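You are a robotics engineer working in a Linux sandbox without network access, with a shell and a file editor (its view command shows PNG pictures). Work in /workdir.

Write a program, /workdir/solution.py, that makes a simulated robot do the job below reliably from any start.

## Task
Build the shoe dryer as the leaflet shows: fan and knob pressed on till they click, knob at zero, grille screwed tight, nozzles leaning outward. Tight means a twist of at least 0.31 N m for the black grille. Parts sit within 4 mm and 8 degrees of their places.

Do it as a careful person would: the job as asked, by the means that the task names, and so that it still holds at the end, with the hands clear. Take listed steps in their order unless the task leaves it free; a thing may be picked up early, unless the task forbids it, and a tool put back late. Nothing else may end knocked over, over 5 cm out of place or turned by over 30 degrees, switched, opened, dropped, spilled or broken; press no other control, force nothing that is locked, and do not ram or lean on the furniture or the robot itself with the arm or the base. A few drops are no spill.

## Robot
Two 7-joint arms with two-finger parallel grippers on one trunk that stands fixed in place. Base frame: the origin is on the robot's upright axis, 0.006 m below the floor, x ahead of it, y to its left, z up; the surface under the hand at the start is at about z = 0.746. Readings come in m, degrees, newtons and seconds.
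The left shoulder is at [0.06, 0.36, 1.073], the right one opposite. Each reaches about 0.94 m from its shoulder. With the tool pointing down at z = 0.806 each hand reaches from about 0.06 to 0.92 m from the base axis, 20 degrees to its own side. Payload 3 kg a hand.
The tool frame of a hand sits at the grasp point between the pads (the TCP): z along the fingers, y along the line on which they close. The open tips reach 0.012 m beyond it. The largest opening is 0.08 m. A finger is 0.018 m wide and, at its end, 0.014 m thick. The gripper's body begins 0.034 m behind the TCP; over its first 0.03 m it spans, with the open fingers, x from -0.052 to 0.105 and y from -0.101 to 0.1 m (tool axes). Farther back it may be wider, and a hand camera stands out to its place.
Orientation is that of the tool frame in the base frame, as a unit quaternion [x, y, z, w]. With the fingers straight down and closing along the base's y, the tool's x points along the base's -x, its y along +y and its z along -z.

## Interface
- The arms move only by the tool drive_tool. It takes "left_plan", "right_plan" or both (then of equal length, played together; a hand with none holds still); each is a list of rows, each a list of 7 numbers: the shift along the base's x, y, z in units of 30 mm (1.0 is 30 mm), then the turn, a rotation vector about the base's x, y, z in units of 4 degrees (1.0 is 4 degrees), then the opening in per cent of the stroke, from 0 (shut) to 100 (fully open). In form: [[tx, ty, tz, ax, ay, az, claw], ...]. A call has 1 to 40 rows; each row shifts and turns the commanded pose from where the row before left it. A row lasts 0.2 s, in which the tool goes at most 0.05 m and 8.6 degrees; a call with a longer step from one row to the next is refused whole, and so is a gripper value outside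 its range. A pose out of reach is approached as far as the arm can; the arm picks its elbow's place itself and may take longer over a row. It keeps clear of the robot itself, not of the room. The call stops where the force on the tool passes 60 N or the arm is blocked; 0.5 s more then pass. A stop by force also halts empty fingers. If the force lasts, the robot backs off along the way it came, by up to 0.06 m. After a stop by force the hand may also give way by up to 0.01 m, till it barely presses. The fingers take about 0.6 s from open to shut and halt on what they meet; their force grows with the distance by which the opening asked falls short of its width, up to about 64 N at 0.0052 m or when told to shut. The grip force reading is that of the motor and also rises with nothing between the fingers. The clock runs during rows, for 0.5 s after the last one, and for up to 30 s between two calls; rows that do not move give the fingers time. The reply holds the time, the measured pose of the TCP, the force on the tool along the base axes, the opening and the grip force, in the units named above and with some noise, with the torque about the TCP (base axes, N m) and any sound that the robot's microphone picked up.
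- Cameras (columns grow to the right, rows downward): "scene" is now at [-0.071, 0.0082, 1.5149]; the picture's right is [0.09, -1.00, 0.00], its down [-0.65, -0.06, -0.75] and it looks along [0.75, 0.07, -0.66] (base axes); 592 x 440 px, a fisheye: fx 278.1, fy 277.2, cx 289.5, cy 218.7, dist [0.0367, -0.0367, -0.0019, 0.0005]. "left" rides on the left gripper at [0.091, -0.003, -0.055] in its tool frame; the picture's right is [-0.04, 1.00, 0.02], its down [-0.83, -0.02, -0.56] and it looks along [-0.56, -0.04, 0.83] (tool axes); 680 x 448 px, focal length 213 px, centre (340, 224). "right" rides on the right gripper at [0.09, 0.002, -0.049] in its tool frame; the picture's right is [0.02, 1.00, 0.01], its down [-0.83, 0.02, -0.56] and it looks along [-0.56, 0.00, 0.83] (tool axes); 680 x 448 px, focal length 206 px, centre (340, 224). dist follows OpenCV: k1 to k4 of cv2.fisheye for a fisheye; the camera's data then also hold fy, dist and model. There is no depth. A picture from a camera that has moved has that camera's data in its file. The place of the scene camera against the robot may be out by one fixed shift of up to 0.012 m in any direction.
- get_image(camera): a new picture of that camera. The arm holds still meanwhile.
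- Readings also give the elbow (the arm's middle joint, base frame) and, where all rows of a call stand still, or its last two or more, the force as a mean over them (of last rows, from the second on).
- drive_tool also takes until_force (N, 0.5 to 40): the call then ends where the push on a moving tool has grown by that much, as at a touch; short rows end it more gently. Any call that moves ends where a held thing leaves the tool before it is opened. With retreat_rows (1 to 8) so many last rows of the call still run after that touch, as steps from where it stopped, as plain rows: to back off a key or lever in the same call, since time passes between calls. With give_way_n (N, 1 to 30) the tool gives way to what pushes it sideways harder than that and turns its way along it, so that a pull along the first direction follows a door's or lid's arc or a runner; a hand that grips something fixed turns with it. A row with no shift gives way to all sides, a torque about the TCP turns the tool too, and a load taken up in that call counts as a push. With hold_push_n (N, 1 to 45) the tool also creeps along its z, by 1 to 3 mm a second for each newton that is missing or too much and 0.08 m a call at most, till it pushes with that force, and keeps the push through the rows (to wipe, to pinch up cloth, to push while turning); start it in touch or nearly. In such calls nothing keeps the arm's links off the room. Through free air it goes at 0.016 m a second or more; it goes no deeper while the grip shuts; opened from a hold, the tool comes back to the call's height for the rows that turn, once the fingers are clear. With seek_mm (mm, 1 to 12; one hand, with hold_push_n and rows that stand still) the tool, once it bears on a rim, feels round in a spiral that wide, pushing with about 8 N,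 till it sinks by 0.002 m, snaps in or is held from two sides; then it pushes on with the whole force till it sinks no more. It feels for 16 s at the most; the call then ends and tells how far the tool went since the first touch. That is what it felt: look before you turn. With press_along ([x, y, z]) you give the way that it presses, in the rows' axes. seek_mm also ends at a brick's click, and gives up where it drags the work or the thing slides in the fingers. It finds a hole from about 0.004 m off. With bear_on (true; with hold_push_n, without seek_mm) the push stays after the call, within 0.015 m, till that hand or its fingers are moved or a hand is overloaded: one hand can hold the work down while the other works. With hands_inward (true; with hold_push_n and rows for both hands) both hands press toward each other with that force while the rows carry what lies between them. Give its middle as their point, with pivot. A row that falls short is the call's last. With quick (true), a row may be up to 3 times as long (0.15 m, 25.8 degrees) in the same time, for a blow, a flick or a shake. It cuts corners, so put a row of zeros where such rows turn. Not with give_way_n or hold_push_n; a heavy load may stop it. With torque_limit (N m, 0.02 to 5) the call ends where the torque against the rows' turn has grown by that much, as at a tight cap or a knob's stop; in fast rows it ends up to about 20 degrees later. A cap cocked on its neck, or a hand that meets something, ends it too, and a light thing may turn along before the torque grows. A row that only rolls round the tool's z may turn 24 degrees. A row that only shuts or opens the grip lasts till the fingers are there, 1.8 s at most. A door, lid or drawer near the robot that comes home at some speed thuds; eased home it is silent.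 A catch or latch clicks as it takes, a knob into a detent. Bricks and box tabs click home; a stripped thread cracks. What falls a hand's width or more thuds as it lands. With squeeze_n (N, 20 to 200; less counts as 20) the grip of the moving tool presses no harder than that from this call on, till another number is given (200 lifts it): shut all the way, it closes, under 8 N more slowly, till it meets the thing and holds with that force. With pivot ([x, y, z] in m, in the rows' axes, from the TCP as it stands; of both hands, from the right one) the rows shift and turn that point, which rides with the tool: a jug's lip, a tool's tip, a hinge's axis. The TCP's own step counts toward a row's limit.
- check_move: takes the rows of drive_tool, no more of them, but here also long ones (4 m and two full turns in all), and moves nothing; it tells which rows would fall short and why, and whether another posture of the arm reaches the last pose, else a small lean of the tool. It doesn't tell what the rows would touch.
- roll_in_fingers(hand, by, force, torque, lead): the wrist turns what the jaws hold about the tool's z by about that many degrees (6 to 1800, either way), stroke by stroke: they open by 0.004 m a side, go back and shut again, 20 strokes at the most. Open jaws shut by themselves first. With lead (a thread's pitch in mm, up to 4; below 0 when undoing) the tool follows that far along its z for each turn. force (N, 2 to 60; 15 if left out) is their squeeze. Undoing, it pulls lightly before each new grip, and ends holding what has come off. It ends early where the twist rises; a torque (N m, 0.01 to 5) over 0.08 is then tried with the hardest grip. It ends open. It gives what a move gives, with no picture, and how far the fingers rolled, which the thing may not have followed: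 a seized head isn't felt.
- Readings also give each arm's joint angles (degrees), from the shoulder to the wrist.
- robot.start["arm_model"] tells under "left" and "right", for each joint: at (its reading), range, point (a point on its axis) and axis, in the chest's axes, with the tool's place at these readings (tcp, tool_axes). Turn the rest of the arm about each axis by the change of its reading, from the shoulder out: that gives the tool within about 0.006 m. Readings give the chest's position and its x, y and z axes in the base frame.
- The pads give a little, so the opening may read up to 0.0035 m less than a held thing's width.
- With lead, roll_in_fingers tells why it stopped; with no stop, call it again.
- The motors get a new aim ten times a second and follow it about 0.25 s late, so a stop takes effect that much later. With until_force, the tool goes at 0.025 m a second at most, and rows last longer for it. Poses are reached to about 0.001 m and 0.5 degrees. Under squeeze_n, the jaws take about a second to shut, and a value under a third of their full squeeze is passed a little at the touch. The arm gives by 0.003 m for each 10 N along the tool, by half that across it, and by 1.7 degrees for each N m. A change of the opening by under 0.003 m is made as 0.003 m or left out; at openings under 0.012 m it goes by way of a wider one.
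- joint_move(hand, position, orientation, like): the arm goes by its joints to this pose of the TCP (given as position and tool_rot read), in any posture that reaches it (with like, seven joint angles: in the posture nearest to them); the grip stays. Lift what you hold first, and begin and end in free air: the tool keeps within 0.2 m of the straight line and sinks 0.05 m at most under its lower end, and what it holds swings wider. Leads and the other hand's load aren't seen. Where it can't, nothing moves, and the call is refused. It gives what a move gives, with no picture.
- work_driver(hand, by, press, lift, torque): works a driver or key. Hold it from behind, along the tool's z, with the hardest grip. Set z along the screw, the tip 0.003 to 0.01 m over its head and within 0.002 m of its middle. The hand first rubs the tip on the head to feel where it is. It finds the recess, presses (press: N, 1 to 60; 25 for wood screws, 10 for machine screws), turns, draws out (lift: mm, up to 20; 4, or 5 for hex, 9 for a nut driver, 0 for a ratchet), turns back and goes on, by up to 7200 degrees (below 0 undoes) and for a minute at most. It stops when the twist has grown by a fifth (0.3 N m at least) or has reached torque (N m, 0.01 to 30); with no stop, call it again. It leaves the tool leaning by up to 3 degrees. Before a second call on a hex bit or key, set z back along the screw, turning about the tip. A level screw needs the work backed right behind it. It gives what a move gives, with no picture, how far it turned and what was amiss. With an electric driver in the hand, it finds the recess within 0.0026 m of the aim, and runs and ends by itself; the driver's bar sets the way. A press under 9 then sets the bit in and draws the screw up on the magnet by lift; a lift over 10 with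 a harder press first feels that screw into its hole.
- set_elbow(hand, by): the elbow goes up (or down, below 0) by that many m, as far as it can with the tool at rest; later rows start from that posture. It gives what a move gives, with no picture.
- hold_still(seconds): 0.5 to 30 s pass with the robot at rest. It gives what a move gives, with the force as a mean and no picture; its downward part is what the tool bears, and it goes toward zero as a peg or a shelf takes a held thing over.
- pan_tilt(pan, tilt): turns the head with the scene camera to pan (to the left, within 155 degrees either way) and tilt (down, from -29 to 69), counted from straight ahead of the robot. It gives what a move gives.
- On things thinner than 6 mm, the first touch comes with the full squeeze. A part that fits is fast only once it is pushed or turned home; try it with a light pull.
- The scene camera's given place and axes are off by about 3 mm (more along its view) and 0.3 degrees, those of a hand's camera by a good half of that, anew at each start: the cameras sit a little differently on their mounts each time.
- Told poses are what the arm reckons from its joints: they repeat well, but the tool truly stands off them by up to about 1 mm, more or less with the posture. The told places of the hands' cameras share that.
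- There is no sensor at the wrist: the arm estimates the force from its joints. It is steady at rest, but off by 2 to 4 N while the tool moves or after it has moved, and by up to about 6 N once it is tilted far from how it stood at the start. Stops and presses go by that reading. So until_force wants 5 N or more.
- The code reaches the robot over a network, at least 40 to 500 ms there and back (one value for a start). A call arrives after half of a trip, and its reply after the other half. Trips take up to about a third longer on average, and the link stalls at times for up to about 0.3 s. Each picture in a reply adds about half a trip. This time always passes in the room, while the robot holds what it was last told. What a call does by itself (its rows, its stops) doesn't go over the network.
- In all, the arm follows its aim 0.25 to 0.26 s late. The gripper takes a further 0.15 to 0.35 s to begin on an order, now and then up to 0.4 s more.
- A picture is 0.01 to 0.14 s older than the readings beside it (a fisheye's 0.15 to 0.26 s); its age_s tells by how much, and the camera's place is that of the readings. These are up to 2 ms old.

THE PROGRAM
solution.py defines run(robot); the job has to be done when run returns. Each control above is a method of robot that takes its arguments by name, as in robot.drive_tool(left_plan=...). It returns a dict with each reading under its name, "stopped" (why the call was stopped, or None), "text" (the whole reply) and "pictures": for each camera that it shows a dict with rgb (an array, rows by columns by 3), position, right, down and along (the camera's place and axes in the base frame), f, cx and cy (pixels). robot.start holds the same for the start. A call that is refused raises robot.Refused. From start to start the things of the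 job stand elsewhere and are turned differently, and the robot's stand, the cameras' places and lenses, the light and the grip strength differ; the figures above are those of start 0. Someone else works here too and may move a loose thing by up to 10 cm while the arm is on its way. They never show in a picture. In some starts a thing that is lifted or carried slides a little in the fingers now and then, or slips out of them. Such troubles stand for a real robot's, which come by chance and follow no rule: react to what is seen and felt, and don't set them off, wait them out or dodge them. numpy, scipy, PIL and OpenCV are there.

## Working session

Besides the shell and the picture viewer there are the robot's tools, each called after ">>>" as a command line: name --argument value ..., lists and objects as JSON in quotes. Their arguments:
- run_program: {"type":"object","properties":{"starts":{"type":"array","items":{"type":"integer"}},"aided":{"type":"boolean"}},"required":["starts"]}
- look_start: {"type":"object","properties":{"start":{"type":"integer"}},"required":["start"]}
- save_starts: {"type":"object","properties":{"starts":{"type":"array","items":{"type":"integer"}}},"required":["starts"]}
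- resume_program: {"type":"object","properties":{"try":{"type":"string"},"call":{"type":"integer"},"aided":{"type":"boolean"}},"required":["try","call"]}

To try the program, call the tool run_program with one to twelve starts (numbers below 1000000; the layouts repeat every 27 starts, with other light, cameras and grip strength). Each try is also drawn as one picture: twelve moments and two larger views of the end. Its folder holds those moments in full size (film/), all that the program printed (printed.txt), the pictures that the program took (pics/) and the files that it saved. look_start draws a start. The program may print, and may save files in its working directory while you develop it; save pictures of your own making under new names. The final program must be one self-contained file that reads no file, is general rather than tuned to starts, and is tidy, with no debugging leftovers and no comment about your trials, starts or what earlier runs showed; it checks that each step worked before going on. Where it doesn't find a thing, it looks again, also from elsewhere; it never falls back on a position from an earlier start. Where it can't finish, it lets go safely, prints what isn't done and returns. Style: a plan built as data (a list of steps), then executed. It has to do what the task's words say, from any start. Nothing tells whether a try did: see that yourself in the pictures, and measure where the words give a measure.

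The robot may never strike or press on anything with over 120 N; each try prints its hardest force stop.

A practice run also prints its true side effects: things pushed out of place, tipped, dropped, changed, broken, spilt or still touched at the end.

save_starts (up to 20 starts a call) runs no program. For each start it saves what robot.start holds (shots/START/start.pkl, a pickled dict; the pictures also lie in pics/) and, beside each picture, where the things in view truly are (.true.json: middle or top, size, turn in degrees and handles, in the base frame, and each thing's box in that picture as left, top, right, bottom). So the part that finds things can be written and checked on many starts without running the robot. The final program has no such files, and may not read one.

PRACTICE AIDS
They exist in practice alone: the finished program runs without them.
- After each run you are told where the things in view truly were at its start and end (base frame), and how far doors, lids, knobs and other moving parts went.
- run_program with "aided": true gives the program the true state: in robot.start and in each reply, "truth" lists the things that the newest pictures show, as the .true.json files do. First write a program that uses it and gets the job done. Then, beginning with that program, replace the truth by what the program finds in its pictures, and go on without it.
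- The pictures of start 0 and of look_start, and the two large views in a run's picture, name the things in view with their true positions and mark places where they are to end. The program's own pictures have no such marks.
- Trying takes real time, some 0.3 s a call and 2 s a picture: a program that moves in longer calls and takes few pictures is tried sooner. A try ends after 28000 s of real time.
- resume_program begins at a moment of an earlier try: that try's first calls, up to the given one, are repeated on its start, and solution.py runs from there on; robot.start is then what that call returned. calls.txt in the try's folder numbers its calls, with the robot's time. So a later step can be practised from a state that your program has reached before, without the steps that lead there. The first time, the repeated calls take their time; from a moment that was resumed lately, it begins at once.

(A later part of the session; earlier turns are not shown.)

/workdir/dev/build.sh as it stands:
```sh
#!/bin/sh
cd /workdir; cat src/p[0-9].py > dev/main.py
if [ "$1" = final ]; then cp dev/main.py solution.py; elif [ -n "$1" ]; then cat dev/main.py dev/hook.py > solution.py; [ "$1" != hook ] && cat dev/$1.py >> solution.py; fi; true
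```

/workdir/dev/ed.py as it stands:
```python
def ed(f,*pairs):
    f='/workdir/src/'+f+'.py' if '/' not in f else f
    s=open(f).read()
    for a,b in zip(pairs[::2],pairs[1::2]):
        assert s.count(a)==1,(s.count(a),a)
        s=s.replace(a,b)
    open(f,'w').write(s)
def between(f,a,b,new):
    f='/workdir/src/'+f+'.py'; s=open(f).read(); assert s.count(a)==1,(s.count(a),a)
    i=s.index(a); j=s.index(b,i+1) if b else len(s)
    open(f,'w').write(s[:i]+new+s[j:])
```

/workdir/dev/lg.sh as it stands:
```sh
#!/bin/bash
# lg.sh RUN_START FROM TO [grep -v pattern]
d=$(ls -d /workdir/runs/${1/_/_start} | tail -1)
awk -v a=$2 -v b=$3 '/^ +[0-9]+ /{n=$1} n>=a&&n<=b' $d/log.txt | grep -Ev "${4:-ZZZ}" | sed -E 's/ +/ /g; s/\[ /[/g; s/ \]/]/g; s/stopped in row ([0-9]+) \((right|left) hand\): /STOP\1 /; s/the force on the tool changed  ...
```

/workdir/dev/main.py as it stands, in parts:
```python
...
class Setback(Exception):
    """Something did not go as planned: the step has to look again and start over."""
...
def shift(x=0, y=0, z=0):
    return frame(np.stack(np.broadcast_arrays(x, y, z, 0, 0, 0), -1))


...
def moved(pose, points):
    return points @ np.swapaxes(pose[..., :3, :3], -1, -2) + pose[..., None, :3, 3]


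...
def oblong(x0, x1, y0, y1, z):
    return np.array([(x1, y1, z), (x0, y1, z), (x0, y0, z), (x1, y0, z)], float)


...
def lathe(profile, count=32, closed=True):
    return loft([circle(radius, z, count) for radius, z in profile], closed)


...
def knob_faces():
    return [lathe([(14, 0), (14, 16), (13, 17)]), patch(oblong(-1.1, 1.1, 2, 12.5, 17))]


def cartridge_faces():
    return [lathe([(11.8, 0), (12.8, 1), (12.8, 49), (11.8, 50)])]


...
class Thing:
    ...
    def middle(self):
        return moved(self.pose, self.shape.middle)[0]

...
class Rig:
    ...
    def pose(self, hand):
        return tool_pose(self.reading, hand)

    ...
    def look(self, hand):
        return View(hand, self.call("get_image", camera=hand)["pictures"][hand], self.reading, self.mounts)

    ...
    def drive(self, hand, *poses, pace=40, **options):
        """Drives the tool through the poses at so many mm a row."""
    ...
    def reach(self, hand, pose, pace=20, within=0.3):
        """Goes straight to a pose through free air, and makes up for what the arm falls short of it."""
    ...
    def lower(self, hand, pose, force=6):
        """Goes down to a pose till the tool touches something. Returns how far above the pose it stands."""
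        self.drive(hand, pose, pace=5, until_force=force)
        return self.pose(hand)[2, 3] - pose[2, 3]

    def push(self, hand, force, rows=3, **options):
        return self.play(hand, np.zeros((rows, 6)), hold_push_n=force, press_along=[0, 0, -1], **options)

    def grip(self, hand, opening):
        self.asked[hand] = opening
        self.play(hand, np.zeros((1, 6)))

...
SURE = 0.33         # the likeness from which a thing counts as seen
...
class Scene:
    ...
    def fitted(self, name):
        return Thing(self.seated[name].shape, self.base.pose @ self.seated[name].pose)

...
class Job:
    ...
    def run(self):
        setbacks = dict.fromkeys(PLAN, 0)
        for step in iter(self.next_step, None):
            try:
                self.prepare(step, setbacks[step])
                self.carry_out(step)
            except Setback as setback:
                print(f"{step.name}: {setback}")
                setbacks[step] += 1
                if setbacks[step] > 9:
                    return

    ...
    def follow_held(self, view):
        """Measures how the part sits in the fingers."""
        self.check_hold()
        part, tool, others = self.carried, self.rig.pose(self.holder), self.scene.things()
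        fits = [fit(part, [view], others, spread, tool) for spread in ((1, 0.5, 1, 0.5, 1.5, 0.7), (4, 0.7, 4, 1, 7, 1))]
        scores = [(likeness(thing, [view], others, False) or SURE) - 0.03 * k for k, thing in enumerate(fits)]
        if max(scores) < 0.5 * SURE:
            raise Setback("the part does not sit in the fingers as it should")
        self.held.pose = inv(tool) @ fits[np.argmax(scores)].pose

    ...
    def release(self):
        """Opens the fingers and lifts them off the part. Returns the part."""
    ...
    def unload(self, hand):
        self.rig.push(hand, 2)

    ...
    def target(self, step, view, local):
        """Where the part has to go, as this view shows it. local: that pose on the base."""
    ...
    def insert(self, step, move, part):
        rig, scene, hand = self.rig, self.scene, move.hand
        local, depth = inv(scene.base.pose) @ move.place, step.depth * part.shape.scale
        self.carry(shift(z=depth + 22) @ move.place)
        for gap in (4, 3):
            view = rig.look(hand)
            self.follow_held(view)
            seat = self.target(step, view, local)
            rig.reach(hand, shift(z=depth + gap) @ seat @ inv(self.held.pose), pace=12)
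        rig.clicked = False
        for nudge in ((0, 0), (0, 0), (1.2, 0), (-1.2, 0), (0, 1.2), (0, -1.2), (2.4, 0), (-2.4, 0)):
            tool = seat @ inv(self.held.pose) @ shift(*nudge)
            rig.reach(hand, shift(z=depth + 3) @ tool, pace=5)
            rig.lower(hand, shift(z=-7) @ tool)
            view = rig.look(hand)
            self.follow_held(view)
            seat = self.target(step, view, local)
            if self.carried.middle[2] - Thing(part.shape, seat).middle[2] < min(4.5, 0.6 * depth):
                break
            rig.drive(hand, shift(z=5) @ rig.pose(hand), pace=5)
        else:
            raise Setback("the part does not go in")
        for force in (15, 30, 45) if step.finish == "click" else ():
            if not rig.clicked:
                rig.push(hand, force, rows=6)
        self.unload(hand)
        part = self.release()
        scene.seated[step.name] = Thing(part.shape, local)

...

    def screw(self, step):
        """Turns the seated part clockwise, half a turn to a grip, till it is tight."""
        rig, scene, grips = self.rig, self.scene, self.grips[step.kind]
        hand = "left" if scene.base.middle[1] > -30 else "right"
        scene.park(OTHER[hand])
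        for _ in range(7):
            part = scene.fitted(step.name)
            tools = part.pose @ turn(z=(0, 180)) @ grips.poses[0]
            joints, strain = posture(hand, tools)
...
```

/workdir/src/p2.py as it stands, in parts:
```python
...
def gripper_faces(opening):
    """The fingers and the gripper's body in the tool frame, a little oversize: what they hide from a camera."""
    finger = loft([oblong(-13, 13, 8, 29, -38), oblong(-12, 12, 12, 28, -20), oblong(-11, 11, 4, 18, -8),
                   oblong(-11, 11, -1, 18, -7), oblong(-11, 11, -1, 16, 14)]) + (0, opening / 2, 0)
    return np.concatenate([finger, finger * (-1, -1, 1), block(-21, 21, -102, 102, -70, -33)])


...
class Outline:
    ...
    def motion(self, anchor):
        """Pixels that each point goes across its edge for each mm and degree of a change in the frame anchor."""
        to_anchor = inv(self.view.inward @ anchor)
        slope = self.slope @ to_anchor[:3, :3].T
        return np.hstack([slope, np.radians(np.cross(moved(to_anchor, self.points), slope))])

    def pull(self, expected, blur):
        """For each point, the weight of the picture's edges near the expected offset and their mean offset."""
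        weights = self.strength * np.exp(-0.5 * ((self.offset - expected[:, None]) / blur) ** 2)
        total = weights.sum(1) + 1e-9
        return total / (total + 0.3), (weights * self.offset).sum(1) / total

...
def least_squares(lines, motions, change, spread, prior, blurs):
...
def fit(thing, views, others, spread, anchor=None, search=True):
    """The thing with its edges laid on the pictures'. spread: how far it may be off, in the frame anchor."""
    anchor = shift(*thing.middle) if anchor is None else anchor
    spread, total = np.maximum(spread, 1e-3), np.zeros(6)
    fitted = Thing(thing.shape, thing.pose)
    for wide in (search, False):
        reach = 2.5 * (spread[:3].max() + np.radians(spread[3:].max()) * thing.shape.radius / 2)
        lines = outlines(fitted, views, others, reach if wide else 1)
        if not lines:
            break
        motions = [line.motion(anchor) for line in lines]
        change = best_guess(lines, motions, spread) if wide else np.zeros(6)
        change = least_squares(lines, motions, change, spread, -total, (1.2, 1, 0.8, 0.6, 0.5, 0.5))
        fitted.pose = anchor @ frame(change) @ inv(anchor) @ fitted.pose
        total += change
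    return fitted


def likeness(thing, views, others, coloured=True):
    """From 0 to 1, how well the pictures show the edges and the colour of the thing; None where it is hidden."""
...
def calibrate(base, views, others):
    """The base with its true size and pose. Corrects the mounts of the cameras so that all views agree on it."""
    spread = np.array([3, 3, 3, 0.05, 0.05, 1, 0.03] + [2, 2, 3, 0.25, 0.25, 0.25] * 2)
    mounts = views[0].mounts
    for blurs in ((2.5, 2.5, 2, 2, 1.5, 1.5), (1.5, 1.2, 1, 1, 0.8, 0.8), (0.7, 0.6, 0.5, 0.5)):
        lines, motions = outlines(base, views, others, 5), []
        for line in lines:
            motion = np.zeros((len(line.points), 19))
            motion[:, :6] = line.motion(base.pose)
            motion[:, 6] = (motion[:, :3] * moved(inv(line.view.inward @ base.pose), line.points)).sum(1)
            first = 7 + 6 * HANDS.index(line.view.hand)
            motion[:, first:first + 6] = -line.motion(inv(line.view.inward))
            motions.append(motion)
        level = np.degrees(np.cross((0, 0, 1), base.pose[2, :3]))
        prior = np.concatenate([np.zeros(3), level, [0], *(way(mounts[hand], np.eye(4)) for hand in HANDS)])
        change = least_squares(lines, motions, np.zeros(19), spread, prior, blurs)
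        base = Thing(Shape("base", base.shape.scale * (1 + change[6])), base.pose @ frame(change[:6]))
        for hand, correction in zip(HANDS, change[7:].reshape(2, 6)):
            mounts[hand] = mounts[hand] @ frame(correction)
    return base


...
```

```bash
cd /workdir; dev/lg.sh 014_19 40 237 'reach/drive|img|travel/drive|base|held moved|pick' | uniq -w 16 | tail -75
```

```text
 71 t112 L insert/release/drive 3 [0. -0. 34.2] -> [681. 140.4 825.4] F [-0.2 0.8 2.8] Tz -0.18 w25.1
== STEP filter 0 call 71 t 112.1 cpu 27
 like filter 0.72 err [0.3 0.6 0.5] yaw 0 tilt 0.2/0
 like filter 0.67 err [0.3 0.6 0.5] yaw 0 tilt 0.3/0
 like filter 0.72 err [0.1 -0. 1.4] yaw 0 tilt 0.6/1
 97 t137 L insert/lower/drive 4 [0.5 -0.4 -17.8] until_force=6 -> [681.3 140.4 811.2] F [-0.3 1.8 2.8] Tz -0.04 w12.5 STOP4 force
 like filter 0.75 err [0.1 0.4 0.3] yaw -0 tilt 0.5/0
 99 t138 L insert/unload/push 3 [0. 0. 0.] hold_push_n=2 -> [680.4 140.4 812.1] F [0.2 1.6 2.2] Tz -0.12 w12.5
 100 t139 L insert/release/grip 1 [0. 0. 0.] -> [680.4 140.4 812.] F [0.2 1.5 2.2] Tz -0.12 w22.4
 101 t140 L insert/release/drive 3 [0. -0. 31.2] -> [680. 140.1 842.7] F [-0.9 0.1 1.9] Tz -0.15 w22.4
== STEP grille 0 call 101 t 140.1 cpu 28
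 like grille 0.37 err [0.6 0.3 -1.6] yaw 0 tilt 0.4/0
 like grille 0.42 err [0.3 0.8 -1.7] yaw 0 tilt 0.4/0
 like grille 0.31 err [0. 0.6 -1.1] yaw -0 tilt 0.2/0
 like grille 0.27 err [0.2 0.6 -0.9] yaw -0 tilt 0.4/0
 127 t166 L insert/lower/drive 4 [0.8 0.4 -17.] until_force=6 -> [681.2 140.2 828.3] F [0.9 -1.2 2.4] Tz 0.09 w11.2 STOP4 force
 like grille 0.29 err [0.3 0.4 -0.9] yaw -0 tilt 0.1/0
 129 t168 L insert/unload/push 3 [0. 0. 0.] hold_push_n=2 -> [681.2 140.2 828.3] F [0.6 -0.7 1.9] Tz 0.08 w11.2
 130 t169 L insert/release/grip 1 [0. 0. 0.] -> [681.2 140.3 828.2] F [-0.2 -0.3 2.4] Tz 0.06 w21.1
 131 t170 L insert/release/drive 3 [0. -0. 33.8] -> [681.1 140.6 862.4] F [0.3 0.7 0.7] Tz -0.1 w21.1
 138 t175 L screw/lower/drive 4 [-0. -0.3 -15.9] until_force=6 -> [681.7 140.1 828.8] F [-1.1 0.4 2.8] Tz 0.03 w21.1
 139 t177 L screw/grip 1 [0. 0. 0.] -> [681.9 140.1 828.9] F [-1. 1.2 2.6] Tz 0.01 w11.2
 140 t178 L screw/push 3 [0. 0. 0.] hold_push_n=20 -> [681.9 140.1 828.9] F [-4.9 3.7 20.3] Tz 0.01 w11.2
 141 t186 L screw 40 [0. 0. 0.] hold_push_n=20 torque_limit=0.55 -> [681.1 139.7 827.9] F [-6.1 4.4 21.4] Tz 0.09 w11.2
 142 t195 L screw 40 [0. 0. 0.] hold_push_n=20 torque_limit=0.55 -> [680.6 140.3 827.1] F [-4.7 6. 18.3] Tz 0.11 w11.2
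 143 t200 L screw 24 [0. 0. 0.] hold_push_n=20 torque_limit=0.55 -> [680.6 140.4 826.6] F [-6.4 7.4 19.6] Tz 0.1 w11.2
 144 t201 L screw/unload/push 3 [0. 0. 0.] hold_push_n=2 -> [680.6 140.4 826.7] F [-0.8 5.4 4.1] Tz 0.1 w11.2
 145 t203 L screw/grip 1 [0. 0. 0.] -> [680.7 139.6 828.9] F [0.1 2.8 3.7] Tz -0.04 w21.1
 146 t204 L screw/drive 3 [0. 0. 30.] -> [680.9 139.7 858.] F [0.5 1. 2.2] Tz -0.17 w21.1
 153 t214 L screw/lower/drive 4 [-0.3 -0.4 -16.3] until_force=6 -> [681. 139.9 825.2] F [-0.8 -0.5 3.7] Tz 0.02 w21.1 STOP4 force
 154 t215 L screw/grip 1 [0. 0. 0.] -> [681.1 140. 825.3] F [-0.3 -0.5 4.] Tz 0.01 w11.6
 155 t216 L screw/push 3 [0. 0. 0.] hold_push_n=20 -> [681.1 140. 825.3] F [-7.1 2.6 20.4] Tz 0.01 w11.6
 156 t225 L screw 40 [0. 0. 0.] hold_push_n=20 torque_limit=0.55 -> [680.9 140. 824.4] F [-7.5 2.4 19.2] Tz 0.12 w11.6
 157 t230 L screw 40 [0. 0. 0.] hold_push_n=20 torque_limit=0.55 -> [680.8 140. 824.1] F [-0.6 1. 4.5] Tz 0.07 w11.6 STOP15 the torque grew by the amount asked; the commanded pose is now the
 158 t232 L screw/unload/push 3 [0. 0. 0.] hold_push_n=2 -> [680.8 140. 824.2] F [0.5 0.4 3.3] Tz 0.09 w11.6
 159 t233 L screw/grip 1 [0. 0. 0.] -> [680.7 139.9 825.4] F [-0.3 1.2 3.1] Tz -0.07 w20.5
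 160 t234 L screw/drive 3 [0. 0. 30.] -> [681.2 140.1 855.9] F [-0.6 0.7 0.4] Tz -0.15 w20.5
== STEP knob 0 call 160 t 234.4 cpu 30
 like knob 0.54 err [0.4 -0. -0.9] yaw -2 tilt 0.2/0
 like knob 0.32 err [-0.1 0.3 -2.] yaw -2 tilt 0.9/0
 like knob 0.46 err [-0.2 0.2 -2.1] yaw -2 tilt 2.7/0
 like knob 0.47 err [-0.2 0.2 -2.4] yaw -2 tilt 3.2/0
 like knob 0.59 err [1.9 0.2 -4.3] yaw -2 tilt 0.1/3
 like knob 0.6 err [2.2 0.2 -4.9] yaw -2 tilt 0.2/3
 181 t266 L set_down/lower/drive 4 [-0.6 -0.4 -19.6] until_force=6 -> [453.9 61.3 752.5] F [1.5 -1.2 1.4] Tz -0.14 w24.8 STOP4 force
 182 t267 L set_down/unload/push 3 [0. 0. 0.] hold_push_n=2 -> [454.1 61.3 752.8] F [1.6 -1.3 1.3] Tz -0.15 w24.8
 183 t268 L set_down/release/grip 1 [0. 0. 0.] -> [454.2 61.1 752.4] F [1.6 -1.1 1.4] Tz -0.13 w34.7
 184 t269 L set_down/release/drive 3 [0. -0. 31.8] -> [454.2 61.2 784.4] F [0.8 -0.4 1.5] Tz -0.37 w34.7
 like knob 0.65 err [2.2 2.5 -3.1] yaw -2 tilt 0.2/0
 like knob 0.48 err [1. 1.7 -1.5] yaw -1 tilt 0.5/0
 like knob 0.54 err [1.9 1.9 -1.4] yaw -1 tilt 0.7/0
 like knob 0.56 err [1.8 1.9 -1.3] yaw -1 tilt 1.0/0
 like knob 0.62 err [2. 0.7 -0.8] yaw -1 tilt 0.7/1
 like knob 0.64 err [1.8 0.7 -0.7] yaw -1 tilt 0.8/1
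 like knob 0.65 err [1.4 1.1 -0.9] yaw -1 tilt 0.4/0
 like knob 0.66 err [1.4 1.1 -0.9] yaw -1 tilt 0.5/0
 212 t296 R insert/lower/drive 4 [-0.2 -0. -15.7] until_force=6 -> [604.7 137.5 815.8] F [-0.4 1. 0.8] Tz 0.16 w25.1 STOP3 force
 like knob 0.66 err [2.1 0.3 -0.5] yaw -1 tilt 0.7/1
 214 t298 R insert/drive 2 [0. 0. 5.] -> [604.3 137.6 820.5] F [0.8 1.1 1.1] Tz 0.14 w25.1
 218 t301 R insert/lower/drive 4 [0.4 0.4 -16.4] until_force=6 -> [604.7 137.6 815.5] F [-0.6 1.4 -0.8] Tz 0.22 w25.1 STOP3 force
 like knob 0.66 err [1.9 0.4 -0.7] yaw -1 tilt 0.7/1
 220 t302 R insert/drive 2 [0. 0. 5.] -> [605. 136.4 820.5] F [-1.4 0.8 -1.1] Tz 0.09 w25.1
 224 t306 R insert/lower/drive 4 [-0.8 0.9 -16.2] until_force=6 -> [603.8 136.8 815.5] F [0.4 1.5 1.3] Tz 0.09 w25.1 STOP3 force
 like knob 0.66 err [1.7 0.5 -0.7] yaw -1 tilt 0.3/1
 226 t307 R insert/drive 2 [0. 0. 5.] -> [604. 136.9 820.3] F [1.3 1. 0.5] Tz 0.18 w25.1
 230 t311 R insert/lower/drive 4 [0.1 0.1 -16.] until_force=6 -> [606.1 138.2 808.9] F [1.1 -0.7 0.5] Tz 0.31 w25.1 STOP4 force
 like knob 0.68 err [1.9 0.8 -0.4] yaw -1 tilt 0.5/1
 232 t313 R insert/push 6 [0. 0. 0.] hold_push_n=15 -> [606.6 138.2 808.6] F [-1.8 -2.9 15.4] Tz 0.27 w25.1
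 233 t314 R insert/push 6 [0. 0. 0.] hold_push_n=30 -> [606.7 138.3 808.1] F [-8. -8.7 30.] Tz 0.29 w25.1
 234 t316 R insert/push 6 [0. 0. 0.] hold_push_n=45 -> [607.5 138.1 805.3] F [-13.4 -13. 46.3] Tz 0.03 w25.1
 235 t318 R insert/unload/push 3 [0. 0. 0.] hold_push_n=2 -> [607. 137.8 805.6] F [2.5 1.1 4.5] Tz 0.12 w25.1
 236 t319 R insert/release/grip 1 [0. 0. 0.] -> [607.1 137.7 805.6] F [0.4 -0.5 0.5] Tz 0.12 w35.3
 237 t320 R insert/release/drive 3 [-0. -0. 35.7] -> [606.1 137.2 838.9] F [0.1 0.4 -0.7] Tz 0.08 w35.3
!! knob: no click
== STEP knob 1 call 237 t 320.3 cpu 35
```

```bash
cd /workdir/dev && python - <<'EOF'
from ed import *
ed('p1','lathe([(14, 0), (14, 16), (13, 17)])','lathe([(14, 0), (14, 15), (13.6, 16.8)])',
'lathe([(11.8, 0), (12.8, 1), (12.8, 49), (11.8, 50)])','lathe([(12.5, 0.2), (12.8, 2), (12.8, 48), (12.5, 49.8)])')
ed('p2','oblong(-11, 11, -1, 18, -7), oblong(-11, 11, -1, 16, 14)','oblong(-11, 11, 1.5, 18, -7), oblong(-11, 11, 1.5, 16, 14)',
'''        change = least_squares(lines, motions, change, spread, -total, (1.2, 1, 0.8, 0.6, 0.5, 0.5))
''','''        motions = [np.hstack([motion, line.swelling(fitted.middle)]) for line, motion in zip(lines, motions)]
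        change = least_squares(lines, motions, np.append(change, 0), np.append(0.7 * spread, 0.3 / thing.shape.radius),
                               np.append(-total, 0), (1.2, 1, 0.8, 0.6, 0.5, 0.5))[:6]
''',
'''    def pull(self, expected, blur):''','''    def swelling(self, middle):
        """Pixels that each point goes across its edge as the thing grows about this middle."""
        return (self.slope * (self.points - moved(self.view.inward, middle))).sum(1, keepdims=True)

    def pull(self, expected, blur):''',
'''            motion[:, :6] = line.motion(base.pose)
            motion[:, 6] = (motion[:, :3] * moved(inv(line.view.inward @ base.pose), line.points)).sum(1)
''','''            motion[:, :7] = np.hstack([line.motion(base.pose), line.swelling(base.pose[:3, 3])])
''')
between('p4','        fits = [fit(part, [view], others, spread, tool)','        if max(scores)','''        fits = [part] + [fit(part, [view], others, spread, tool) for spread in ((0.7, 0.7, 0.5, 0.5, 0.7, 1), (4, 0.7, 4, 1, 7, 1))]
        scores = [(likeness(thing, [view], others, False) or SURE) - 0.05 * k for k, thing in enumerate(fits)]
''')
between('p4','        for gap in (4, 3):','    def screw(','''        rig.clicked, limit = False, min(4.5, 0.6 * depth)

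        def aim():
            view = rig.look(hand)
            self.follow_held(view)
            return self.target(step, view, local) @ inv(self.held.pose)

        rig.reach(hand, shift(z=depth + 5) @ aim(), pace=12, within=2)
        tool = aim()
        for _ in range(4):
            rig.reach(hand, shift(z=depth + 3) @ tool, pace=5, within=0.7)
            if rig.lower(hand, shift(z=-7) @ tool) > 7 + limit:
                rig.push(hand, 8, seek_mm=4)
                self.unload(hand)
            tool = aim()
            if (rig.pose(hand) - tool)[2, 3] < limit:
                break
            rig.drive(hand, shift(z=5) @ rig.pose(hand), pace=5)
        else:
            raise Setback("the part does not go in")
        if step.finish == "click":
            rig.push(hand, 20)
        self.unload(hand)
        part = self.release()
        scene.seated[step.name] = Thing(part.shape, local)
        self.hand = hand

    def press(self, step):
        rig, hand = self.rig, self.hand
        rig.grip(hand, 0)
        rig.lower(hand, shift(z=-45) @ rig.pose(hand))
        for force in (30, 45):
            if not rig.clicked:
                rig.push(hand, force, rows=8)
        self.unload(hand)
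        rig.drive(hand, shift(z=40) @ rig.pose(hand), pace=12)
        if not rig.clicked:
            raise Setback("no click")

''')
ed('p4','setbacks[step] > 9','setbacks[step] > 2')
EOF
./build.sh hook
```

```text
(no output)
```

>>> run_program --starts '[10,19,26]' --aided true

```text
start 10: the program ran to its end; ended at 563 s after 346 calls; force stops 0; side effects: dryer board b was pushed out of place; picture: runs/015_start10/film.png
truly, at the start (base frame, m): shoe dryer base middle [0.702, 0.073, 0.784], turned -89.0 degrees; short black duct middle [0.739, -0.191, 0.791], turned 92.0 degrees; teal nozzle middle [0.809, 0.446, 0.802], turned -3.0 degrees; short black duct middle [0.772, -0.256, 0.791], turned -69.0 degrees; teal nozzle middle [0.694, 0.418, 0.802], turned -155.0 degrees; long white duct middle [0.83, -0.211, 0.819], turned 77.0 degrees; teal nozzle middle [0.804, 0.28, 0.802], turned -91.0 degrees; long white duct middle [0.744, -0.121, 0.811], turned -133.0 degrees; teal nozzle middle [0.727, 0.282, 0.802], turned -91.0 degrees; yellow charcoal cartridge middle [0.756, -0.325, 0.777], turned -20.0 degrees; yellow charcoal cartridge middle [0.609, -0.31, 0.777], turned -88.0 degrees; blue filter middle [0.533, 0.426, 0.761], turned -146.0 degrees; white fan wheel middle [0.633, -0.208, 0.766], turned -88.0 degrees; black grille middle [0.596, 0.295, 0.77], turned 152.0 degrees; orange timer knob middle [0.606, 0.387, 0.762], turned -24.0 degrees; nozzle board middle [0.681, 0.339, 0.756], turned -91.0 degrees
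truly, at the end (base frame, m): shoe dryer base middle [0.709, 0.042, 0.784], turned -100.0 degrees; short black duct middle [0.739, -0.191, 0.791], turned 92.0 degrees; teal nozzle middle [0.795, 0.568, 0.767], turned 172.0 degrees; short black duct middle [0.772, -0.256, 0.791], turned -69.0 degrees; teal nozzle middle [0.749, 0.558, 0.763], turned 103.0 degrees; long white duct middle [0.765, -0.048, 0.867], turned 80.0 degrees; teal nozzle middle [0.474, -0.006, 0.825], turned -149.0 degrees; long white duct middle [0.792, 0.108, 0.867], turned -100.0 degrees; teal nozzle middle [0.435, 0.059, 0.823], turned -149.0 degrees; yellow charcoal cartridge middle [0.696, -0.036, 0.794], turned 113.0 degrees; yellow charcoal cartridge middle [0.723, 0.12, 0.794], turned 166.0 degrees; blue filter middle [0.71, 0.043, 0.809], turned 169.0 degrees; black grille middle [0.709, 0.042, 0.818], turned 172.0 degrees; orange timer knob middle [0.634, 0.055, 0.81], turned -96.0 degrees; nozzle board middle [0.47, 0.134, 0.797], turned -149.0 degrees
[310] first high nozzle: the base is not where it was
[337] first high nozzle: the part is not where it was
[344] knob: no hand can bring the part to its seat
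[344] knob: no hand can bring the part to its seat
[344] knob: no hand can bring the part to its seat
[346] Not done: knob, first high nozzle, second high nozzle, first short duct, second short duct, first low nozzle, second low nozzle
[346] time 563.3 cpu 53

start 19: the program ran to its end; ended at 458 s after 296 calls; force stops 1, the hardest at 72 N; side effects: none; picture: runs/015_start19/film.png
truly, at the start (base frame, m): shoe dryer base middle [0.681, 0.14, 0.775], turned -89.0 degrees; short black duct middle [0.742, -0.26, 0.782], turned -110.0 degrees; teal nozzle middle [0.786, 0.45, 0.793], turned 84.0 degrees; short black duct middle [0.809, -0.168, 0.782], turned -48.0 degrees; teal nozzle middle [0.716, 0.456, 0.793], turned 84.0 degrees; long white duct middle [0.728, -0.07, 0.81], turned 174.0 degrees; teal nozzle middle [0.776, 0.34, 0.793], turned -96.0 degrees; long white duct middle [0.748, -0.149, 0.81], turned -123.0 degrees; teal nozzle middle [0.705, 0.347, 0.793], turned -96.0 degrees; yellow charcoal cartridge middle [0.68, -0.233, 0.768], turned -88.0 degrees; yellow charcoal cartridge middle [0.619, -0.235, 0.768], turned -88.0 degrees; blue filter middle [0.594, 0.523, 0.752], turned 113.0 degrees; white fan wheel middle [0.643, -0.132, 0.757], turned -88.0 degrees; black grille middle [0.535, 0.375, 0.761], turned -97.0 degrees; orange timer knob middle [0.653, 0.445, 0.753], turned 92.0 degrees; duct board middle [0.719, -0.166, 0.746], turned -88.0 degrees
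truly, at the end (base frame, m): shoe dryer base middle [0.422, 0.093, 0.775], turned -147.0 degrees; short black duct middle [0.742, -0.26, 0.782], turned -110.0 degrees; teal nozzle middle [0.786, 0.449, 0.793], turned 84.0 degrees; short black duct middle [0.809, -0.168, 0.782], turned -48.0 degrees; teal nozzle middle [0.716, 0.456, 0.793], turned 84.0 degrees; long white duct middle [0.728, -0.07, 0.81], turned 174.0 degrees; teal nozzle middle [0.776, 0.34, 0.793], turned -96.0 degrees; long white duct middle [0.748, -0.149, 0.81], turned -123.0 degrees; teal nozzle middle [0.705, 0.347, 0.793], turned -96.0 degrees; yellow charcoal cartridge middle [0.68, -0.233, 0.768], turned -88.0 degrees; yellow charcoal cartridge middle [0.488, 0.137, 0.795], turned 108.0 degrees; blue filter middle [0.423, 0.093, 0.8], turned 15.0 degrees; black grille middle [0.422, 0.093, 0.809], turned 155.0 degrees; orange timer knob middle [0.38, 0.157, 0.801], turned -145.0 degrees
[157] knob: the part is not where it was
[231] first cartridge: the part is not where it was
[282] first cartridge: the base is not where it was
[286] first cartridge: the left arm stopped: stopped in row 1 (left hand): the force on the tool passed its limit at 72 N (the readings are from after the stop); the commanded pose is now the measured one
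[296] Not done: first cartridge, second cartridge, first long duct, second long duct, first high nozzle, second high nozzle, first short duct, second short duct, first low nozzle, second low nozzle
[296] time 457.9 cpu 42

start 26: the program ran to its end; ended at 374 s after 225 calls; force stops 0; side effects: none; picture: runs/015_start26/film.png
truly, at the start (base frame, m): shoe dryer base middle [0.687, -0.001, 0.771], turned -96.0 degrees; short black duct middle [0.709, -0.181, 0.777], turned 17.0 degrees; teal nozzle middle [0.857, 0.345, 0.781], turned -121.0 degrees; short black duct middle [0.699, -0.337, 0.777], turned 84.0 degrees; teal nozzle middle [0.702, 0.414, 0.789], turned 141.0 degrees; long white duct middle [0.806, -0.308, 0.807], turned 87.0 degrees; teal nozzle middle [0.821, 0.256, 0.789], turned -84.0 degrees; long white duct middle [0.809, -0.249, 0.807], turned -113.0 degrees; teal nozzle middle [0.752, 0.249, 0.789], turned -84.0 degrees; yellow charcoal cartridge middle [0.733, -0.265, 0.763], turned -117.0 degrees; yellow charcoal cartridge middle [0.556, -0.338, 0.763], turned -96.0 degrees; blue filter middle [0.564, 0.406, 0.746], turned -98.0 degrees; white fan wheel middle [0.596, -0.234, 0.751], turned -96.0 degrees; black grille middle [0.583, 0.215, 0.755], turned -111.0 degrees; orange timer knob middle [0.674, 0.278, 0.747], turned 89.0 degrees; nozzle board middle [0.705, 0.301, 0.741], turned -84.0 degrees
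truly, at the end (base frame, m): shoe dryer base middle [0.684, -0.002, 0.771], turned -96.0 degrees; short black duct middle [0.709, -0.181, 0.777], turned 17.0 degrees; teal nozzle middle [0.857, 0.345, 0.781], turned -121.0 degrees; short black duct middle [0.699, -0.337, 0.777], turned 84.0 degrees; teal nozzle middle [0.702, 0.414, 0.789], turned 141.0 degrees; long white duct middle [0.806, -0.308, 0.807], turned 87.0 degrees; teal nozzle middle [0.821, 0.256, 0.789], turned -84.0 degrees; long white duct middle [0.809, -0.249, 0.807], turned -113.0 degrees; teal nozzle middle [0.752, 0.249, 0.789], turned -84.0 degrees; yellow charcoal cartridge middle [0.733, -0.265, 0.763], turned -117.0 degrees; yellow charcoal cartridge middle [0.556, -0.338, 0.763], turned -96.0 degrees; blue filter middle [0.684, -0.002, 0.796], turned -131.0 degrees; black grille middle [0.684, -0.002, 0.806], turned -127.0 degrees; orange timer knob middle [0.603, 0.006, 0.799], turned -98.0 degrees
[101] grille: the part is not where it was
[204] knob: no click
[217] knob: no click
[223] knob: no click
[225] Not done: knob, first cartridge, second cartridge, first long duct, second long duct, first high nozzle, second high nozzle, first short duct, second short duct, first low nozzle, second low nozzle
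[225] time 374.0 cpu 36
```

```bash
cd /workdir; dev/lg.sh 015_10 50 312 'reach/drive|img|travel/drive|base|pick|screw|like (fan|filter|grille)|held moved \[0. 0. 0. 0|release|unload' | uniq -w 16 | cut -c1-250 | tail -75; dev/lg.sh 015_10 296 310; grep -h seek_mm runs/015*/log.txt | sed 's/.*Tz//'
```

```text
 like knob 0.3 err [-0.5 -0.5 0.5] yaw -3 tilt 0.1/0
 like knob 0.33 err [-0.5 -0.3 0.5] yaw -3 tilt 0.5/0
 like knob 0.59 err [0.4 0.1 -0.1] yaw -3 tilt 2.7/0
 held moved [-0.7 0.1 0.6 -0.2 2.7 0.1]
 like knob 0.54 err [-0.2 -0.5 0.7] yaw -4 tilt 0.3/2
 like knob 0.64 err [0.1 -0.2 0.8] yaw -4 tilt 0.2/2
 like knob 0.65 err [0.7 -0.5 0.4] yaw -4 tilt 0.1/2
 held moved [-0.2 0.4 -0.1 0. -0.1 -0.]
 like knob 0.58 err [0.2 -0. 0.7] yaw -4 tilt 0.3/2
 like knob 0.64 err [0.1 -0. 0.6] yaw -4 tilt 0.2/2
 held moved [0.1 -0. 0.1 0. -0.1 0.1]
 166 t276 L insert/lower/drive 4 [0.1 -0.4 -15.7] until_force=6 -> [625.6 73.5 820.8] F [1.6 0.3 -0.3] Tz 0.1 w24.1 STOP4 force
 like knob 0.48 err [0.1 -0.1 -0.3] yaw -4 tilt 0.2/3
 like knob 0.61 err [-0. -0. -0.5] yaw -4 tilt 0.1/3
 like knob 0.62 err [0.4 -0.4 -0.9] yaw -4 tilt 0.1/3
 held moved [0.2 0.1 0.2 -0. -0.1 0.1]
 168 t278 L insert/push 3 [0. 0. 0.] hold_push_n=20 -> [626. 73.3 820.3] F [-3. 4.7 20.] Tz 0.11 w24.1
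 172 t283 L press/grip 1 [0. 0. 0.] -> [624.3 73.6 854.] F [0.7 -0.2 -0.9] Tz 0.01 w0.0
 173 t285 L press/lower/drive 10 [0. 0. -45.] until_force=6 -> [624.6 73.7 831.4] F [0.5 -0.2 1.6] Tz 0.04 w0.0 STOP7 force
 174 t288 L press/push 8 [0. 0. 0.] hold_push_n=30 -> [624.7 73.7 830.9] F [-9.3 6.6 30.1] Tz 0.08 w0.0
 175 t290 L press/push 8 [0. 0. 0.] hold_push_n=45 -> [624.6 73.7 830.] F [-13.4 10.8 44.7] Tz 0.02 w0.0 heard: snap
 177 t293 L press/drive 4 [0. 0. 40.] -> [624.5 73.5 869.4] F [0.8 1.8 0.8] Tz 0.04 w0.0
== STEP first cartridge 0 call 177 t 292.6 cpu 33
 like cartridge 0.75 err [-1.3 -0.3 -0.] yaw -0 tilt 0.3/0
 held moved [-0.4 0.1 -0.2 -0.2 0. 0.1]
 like cartridge 0.52 err [1.2 0.8 1.2] yaw 0 tilt 0.5/1
 held moved [0. 0. 0. 0. -0. 0.]
 like cartridge 0.5 err [0.7 0.6 0.9] yaw -0 tilt 0.3/0
 held moved [-0.4 0.4 0.5 -0.5 1.7 0.1]
 200 t323 R insert/lower/drive 9 [0.4 0.9 -40.7] until_force=6 -> [702.1 150.8 842.5] F [3.6 0.6 -1.5] Tz 0.14 w22.0 STOP4 force
 201 t341 R insert/push 3 [0. 0. 0.] hold_push_n=8 seek_mm=4 -> [702.4 150.5 817.] F [3. 0.6 8.9] Tz 0.18 w22.0 the right tool went since the first touch: [0.0001, -0.0004, -0.0254]
 like cartridge 0.37 err [1.8 1.6 0.4] yaw 0 tilt 0.4/1
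 held moved [0.3 0.3 0.2 0. 0.1 -0.1]
== STEP second cartridge 0 call 206 t 346.2 cpu 34
 like cartridge 0.62 err [-0.2 -1.6 -0.3] yaw 0 tilt 0.2/0
 held moved [-1.6 -1. 0.9 0.2 0.4 0.1]
 like cartridge 0.46 err [0.9 1.4 -0.9] yaw 0 tilt 0.3/1
 held moved [0.5 0.7 0.2 -0.2 0.2 -0.]
 like cartridge 0.46 err [-0. 2.1 -0.9] yaw -0 tilt 0.2/1
 held moved [-0.4 -0.3 -0.3 -0. -0.1 0.]
 227 t373 R insert/lower/drive 9 [-0.1 -0.1 -41.2] until_force=6 -> [703.3 -9.2 837.8] F [3.4 2.3 -1.2] Tz 0.02 w22.2 STOP5 force
 228 t378 R insert/push 3 [0. 0. 0.] hold_push_n=8 seek_mm=4 -> [703.8 -7.3 815.7] F [1.5 1.9 0.] Tz 0.1 w22.2 the right tool went since the first touch: [0.0002, 0.0015, -0.0199] STOP3 it s
 like cartridge 0.49 err [1.1 2.3 -1.3] yaw 0 tilt 2.0/1
 held moved [0. -0. 0. 0. 0. -0.]
== STEP first long duct 0 call 233 t 383.4 cpu 35
 like long duct 0.69 err [-0.2 -0.3 0.4] yaw 0 tilt 0.1/0
 held moved [-0.3 0. 0.8 -0. 0.2 0.1]
 like long duct 0.59 err [-0.9 0.6 0.1] yaw 0 tilt 0.4/0
 held moved [0. 0. -0. 0. 0. -0.]
 like long duct 0.58 err [-0.5 0.3 0.5] yaw 0 tilt 0.2/0
 held moved [0. -0. 0. -0. 0. 0.]
 256 t415 L insert/lower/drive 7 [-0.2 0.2 -30.1] until_force=6 -> [771.8 150.8 915.8] F [0.4 2. 0.5] Tz 0.04 w35.2 STOP7 force
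 like long duct 0.56 err [-0.4 0.3 -0.] yaw 0 tilt 0.4/0
 held moved [0. -0. 0. 0. -0. 0.]
== STEP second long duct 0 call 260 t 419.9 cpu 37
 like long duct 0.63 err [0.3 0.1 -0.2] yaw -0 tilt 0.1/0
 held moved [-0.2 -0.1 -0.1 -0. -0.1 -0.1]
 like long duct 0.53 err [0.5 0.7 0.5] yaw 0 tilt 0.2/0
 held moved [-0. 0. 0. -0. 0. -0.]
 like long duct 0.52 err [0.3 0.2 0.2] yaw -0 tilt 0.1/0
 held moved [-0. 0. -0. 0. 0. -0.]
 285 t452 R insert/lower/drive 7 [-0. -0. -30.2] until_force=6 -> [773.2 -8.1 915.] F [2.6 0.8 2.3] Tz 0.09 w25.8 STOP7 force
 like long duct 0.46 err [0.3 0.5 0.3] yaw -0 tilt 0.1/0
 held moved [0.3 -0.3 0.2 0.1 0. 0.3]
== STEP first high nozzle 0 call 289 t 456.2 cpu 38
 like nozzle 0.62 err [-0.6 0.7 1.4] yaw 0 tilt 0.2/0
 like nozzle 0.53 err [-0.5 0.3 0.9] yaw -0 tilt 0.5/0
 like nozzle 0.34 err [0.2 0.9 0.6] yaw -0 tilt 0.4/2
 like nozzle 0.53 err [-0. 0.1 0.7] yaw -0 tilt 0.9/2
 held moved [-2.7 -0.5 3.4 0.2 -4.1 -0.2]
 like nozzle 0.15 err [-1.7 2.5 1.1] yaw 0 tilt 0.4/5
 like nozzle 0.56 err [-0.7 0.6 1.6] yaw -1 tilt 2.4/5
 like nozzle 0.64 err [-0.6 1.2 0.5] yaw -0 tilt 4.9/5
 held moved [-4.6 1.9 2.8 -0.7 -4.6 0.6]
== STEP first high nozzle 1 call 310 t 487.7 cpu 39
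 296 t470 L pick/reach/drive 1 [-0.2 -0.2 -0.] -> [803.4 270.2 869.2] F [1.4 0.2 0.5] Tz 0.11 w51.1
 297 t471 L pick/reach/drive 1 [-0.1 0.2 0.5] -> [803.3 270. 870.7] F [2. -0.8 -0.1] Tz 0.09 w51.1
 298 t474 L pick/lower/drive 10 [0. 0.4 -45.1] until_force=6 -> [803.3 269.9 825.3] F [2.5 0.1 2.1] Tz -0.01 w51.1
 299 img left pick/look
 like nozzle 0.53 err [-0.5 0.3 0.9] yaw -0 tilt 0.5/0
 300 t475 L pick/reach/drive 1 [0.1 0.1 -0.2] -> [803.1 270.6 825.5] F [1.7 -0.1 1.5] Tz 0.2 w51.1
 301 t476 L pick/reach/drive 1 [0.3 -0.6 -0.4] -> [803.2 269.5 824.8] F [1.9 0.9 1.9] Tz 0.08 w51.1
 302 t478 L pick/close_on/grip 1 [0. 0. 0.] -> [803.4 269.5 824.7] F [1.3 -1.8 1.] Tz 0.17 w42.2
 303 t479 L pick/drive 3 [0. 0. 20.] -> [803.9 270. 844.4] F [2.2 0.5 -5.2] Tz -0.03 w42.2
 304 img left pick/look
 like nozzle 0.34 err [0.2 0.9 0.6] yaw -0 tilt 0.4/2
 like nozzle 0.53 err [-0. 0.1 0.7] yaw -0 tilt 0.9/2
 like nozzle 0.58 err [-0.1 0.6 -0.9] yaw -0 tilt 3.7/2
 held moved [-2.7 -0.5 3.4 0.2 -4.1 -0.2]
 305 t481 L carry/travel/drive 2 [-0. -0. 30.6] -> [803.3 269.9 874.8] F [2.4 -0.2 -5.9] Tz 0.04 w42.2
 306 t484 L carry/travel/drive 11 [-29.2 -302.7 152.5] -> [776. -33.2 1027.6] F [0.3 1.4 -2.4] Tz 0.24 w42.2
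 307 t486 L travel/reach/drive 1 [-1.9 0.4 -3.5] -> [772.1 -32.9 1023.9] F [1.5 -2. -2.1] Tz 0.11 w42.2
 308 t487 L travel/reach/drive 1 [2. 0.1 0.2] -> [775.3 -33.8 1024.3] F [1.9 1.3 -4.8] Tz 0.02 w42.2
 309 t488 L travel/reach/drive 1 [-1.2 1. -0.2] -> [773.3 -32.5 1024.6] F [1.6 -0.5 -4.7] Tz 0.07 w42.2
 310 img left insert/aim/look
 like nozzle 0.15 err [-1.7 2.5 1.1] yaw 0 tilt 0.4/5
 like nozzle 0.56 err [-0.7 0.6 1.6] yaw -1 tilt 2.4/5
 like nozzle 0.64 err [-0.6 1.2 0.5] yaw -0 tilt 4.9/5
 held moved [-4.6 1.9 2.8 -0.7 -4.6 0.6]
 like base 0.0 err [-5.3 29.6 2.3] yaw 12 tilt 0.1/0
 base moved [0. 0. 0. 0. 0. 0.] False
!! first high nozzle: the base is not where it was
== STEP first high nozzle 1 call 310 t 487.7 cpu 39
 -0.01 w14.4 the right tool went since the first touch: [0.001, 0.0008, 0.0001] stopped in row 3 (right hand): it sank and bears again, or is held from two sides; the commanded pose is now the measured one
 0.18 w22.0 the right tool went since the first touch: [0.0001, -0.0004, -0.0254]
 0.1 w22.2 the right tool went since the first touch: [0.0002, 0.0015, -0.0199] stopped in row 3 (right hand): it sank and bears again, or is held from two sides; the commanded pose is now the measured one
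 -0.19 w22.4 the left tool went since the first touch: [-0.0017, 0.0011, -0.0057] stopped in row 3 (left hand): it sank and bears again, or is held from two sides; the commanded pose is now the measured one
 0.07 w22.4 the left tool went since the first touch: [-0.0008, 0.001, -0.0099] stopped in row 3 (left hand): it sank and bears again, or is held from two sides; the commanded pose is now the measured one
 0.22 w22.8 the left tool went since the first touch: [-0.001, -0.0009, 0.0016]
 0.1 w11.8 the right tool went since the first touch: [-0.0032, -0.0013, -0.0001]
 -0.06 w25.7 the left tool went since the first touch: [0.0007, -0.0002, 0.0001] stopped in row 3 (left hand): it sank and bears again, or is held from two sides; the commanded pose is now the measured one
```

View /workdir/runs/015_start10/film.png

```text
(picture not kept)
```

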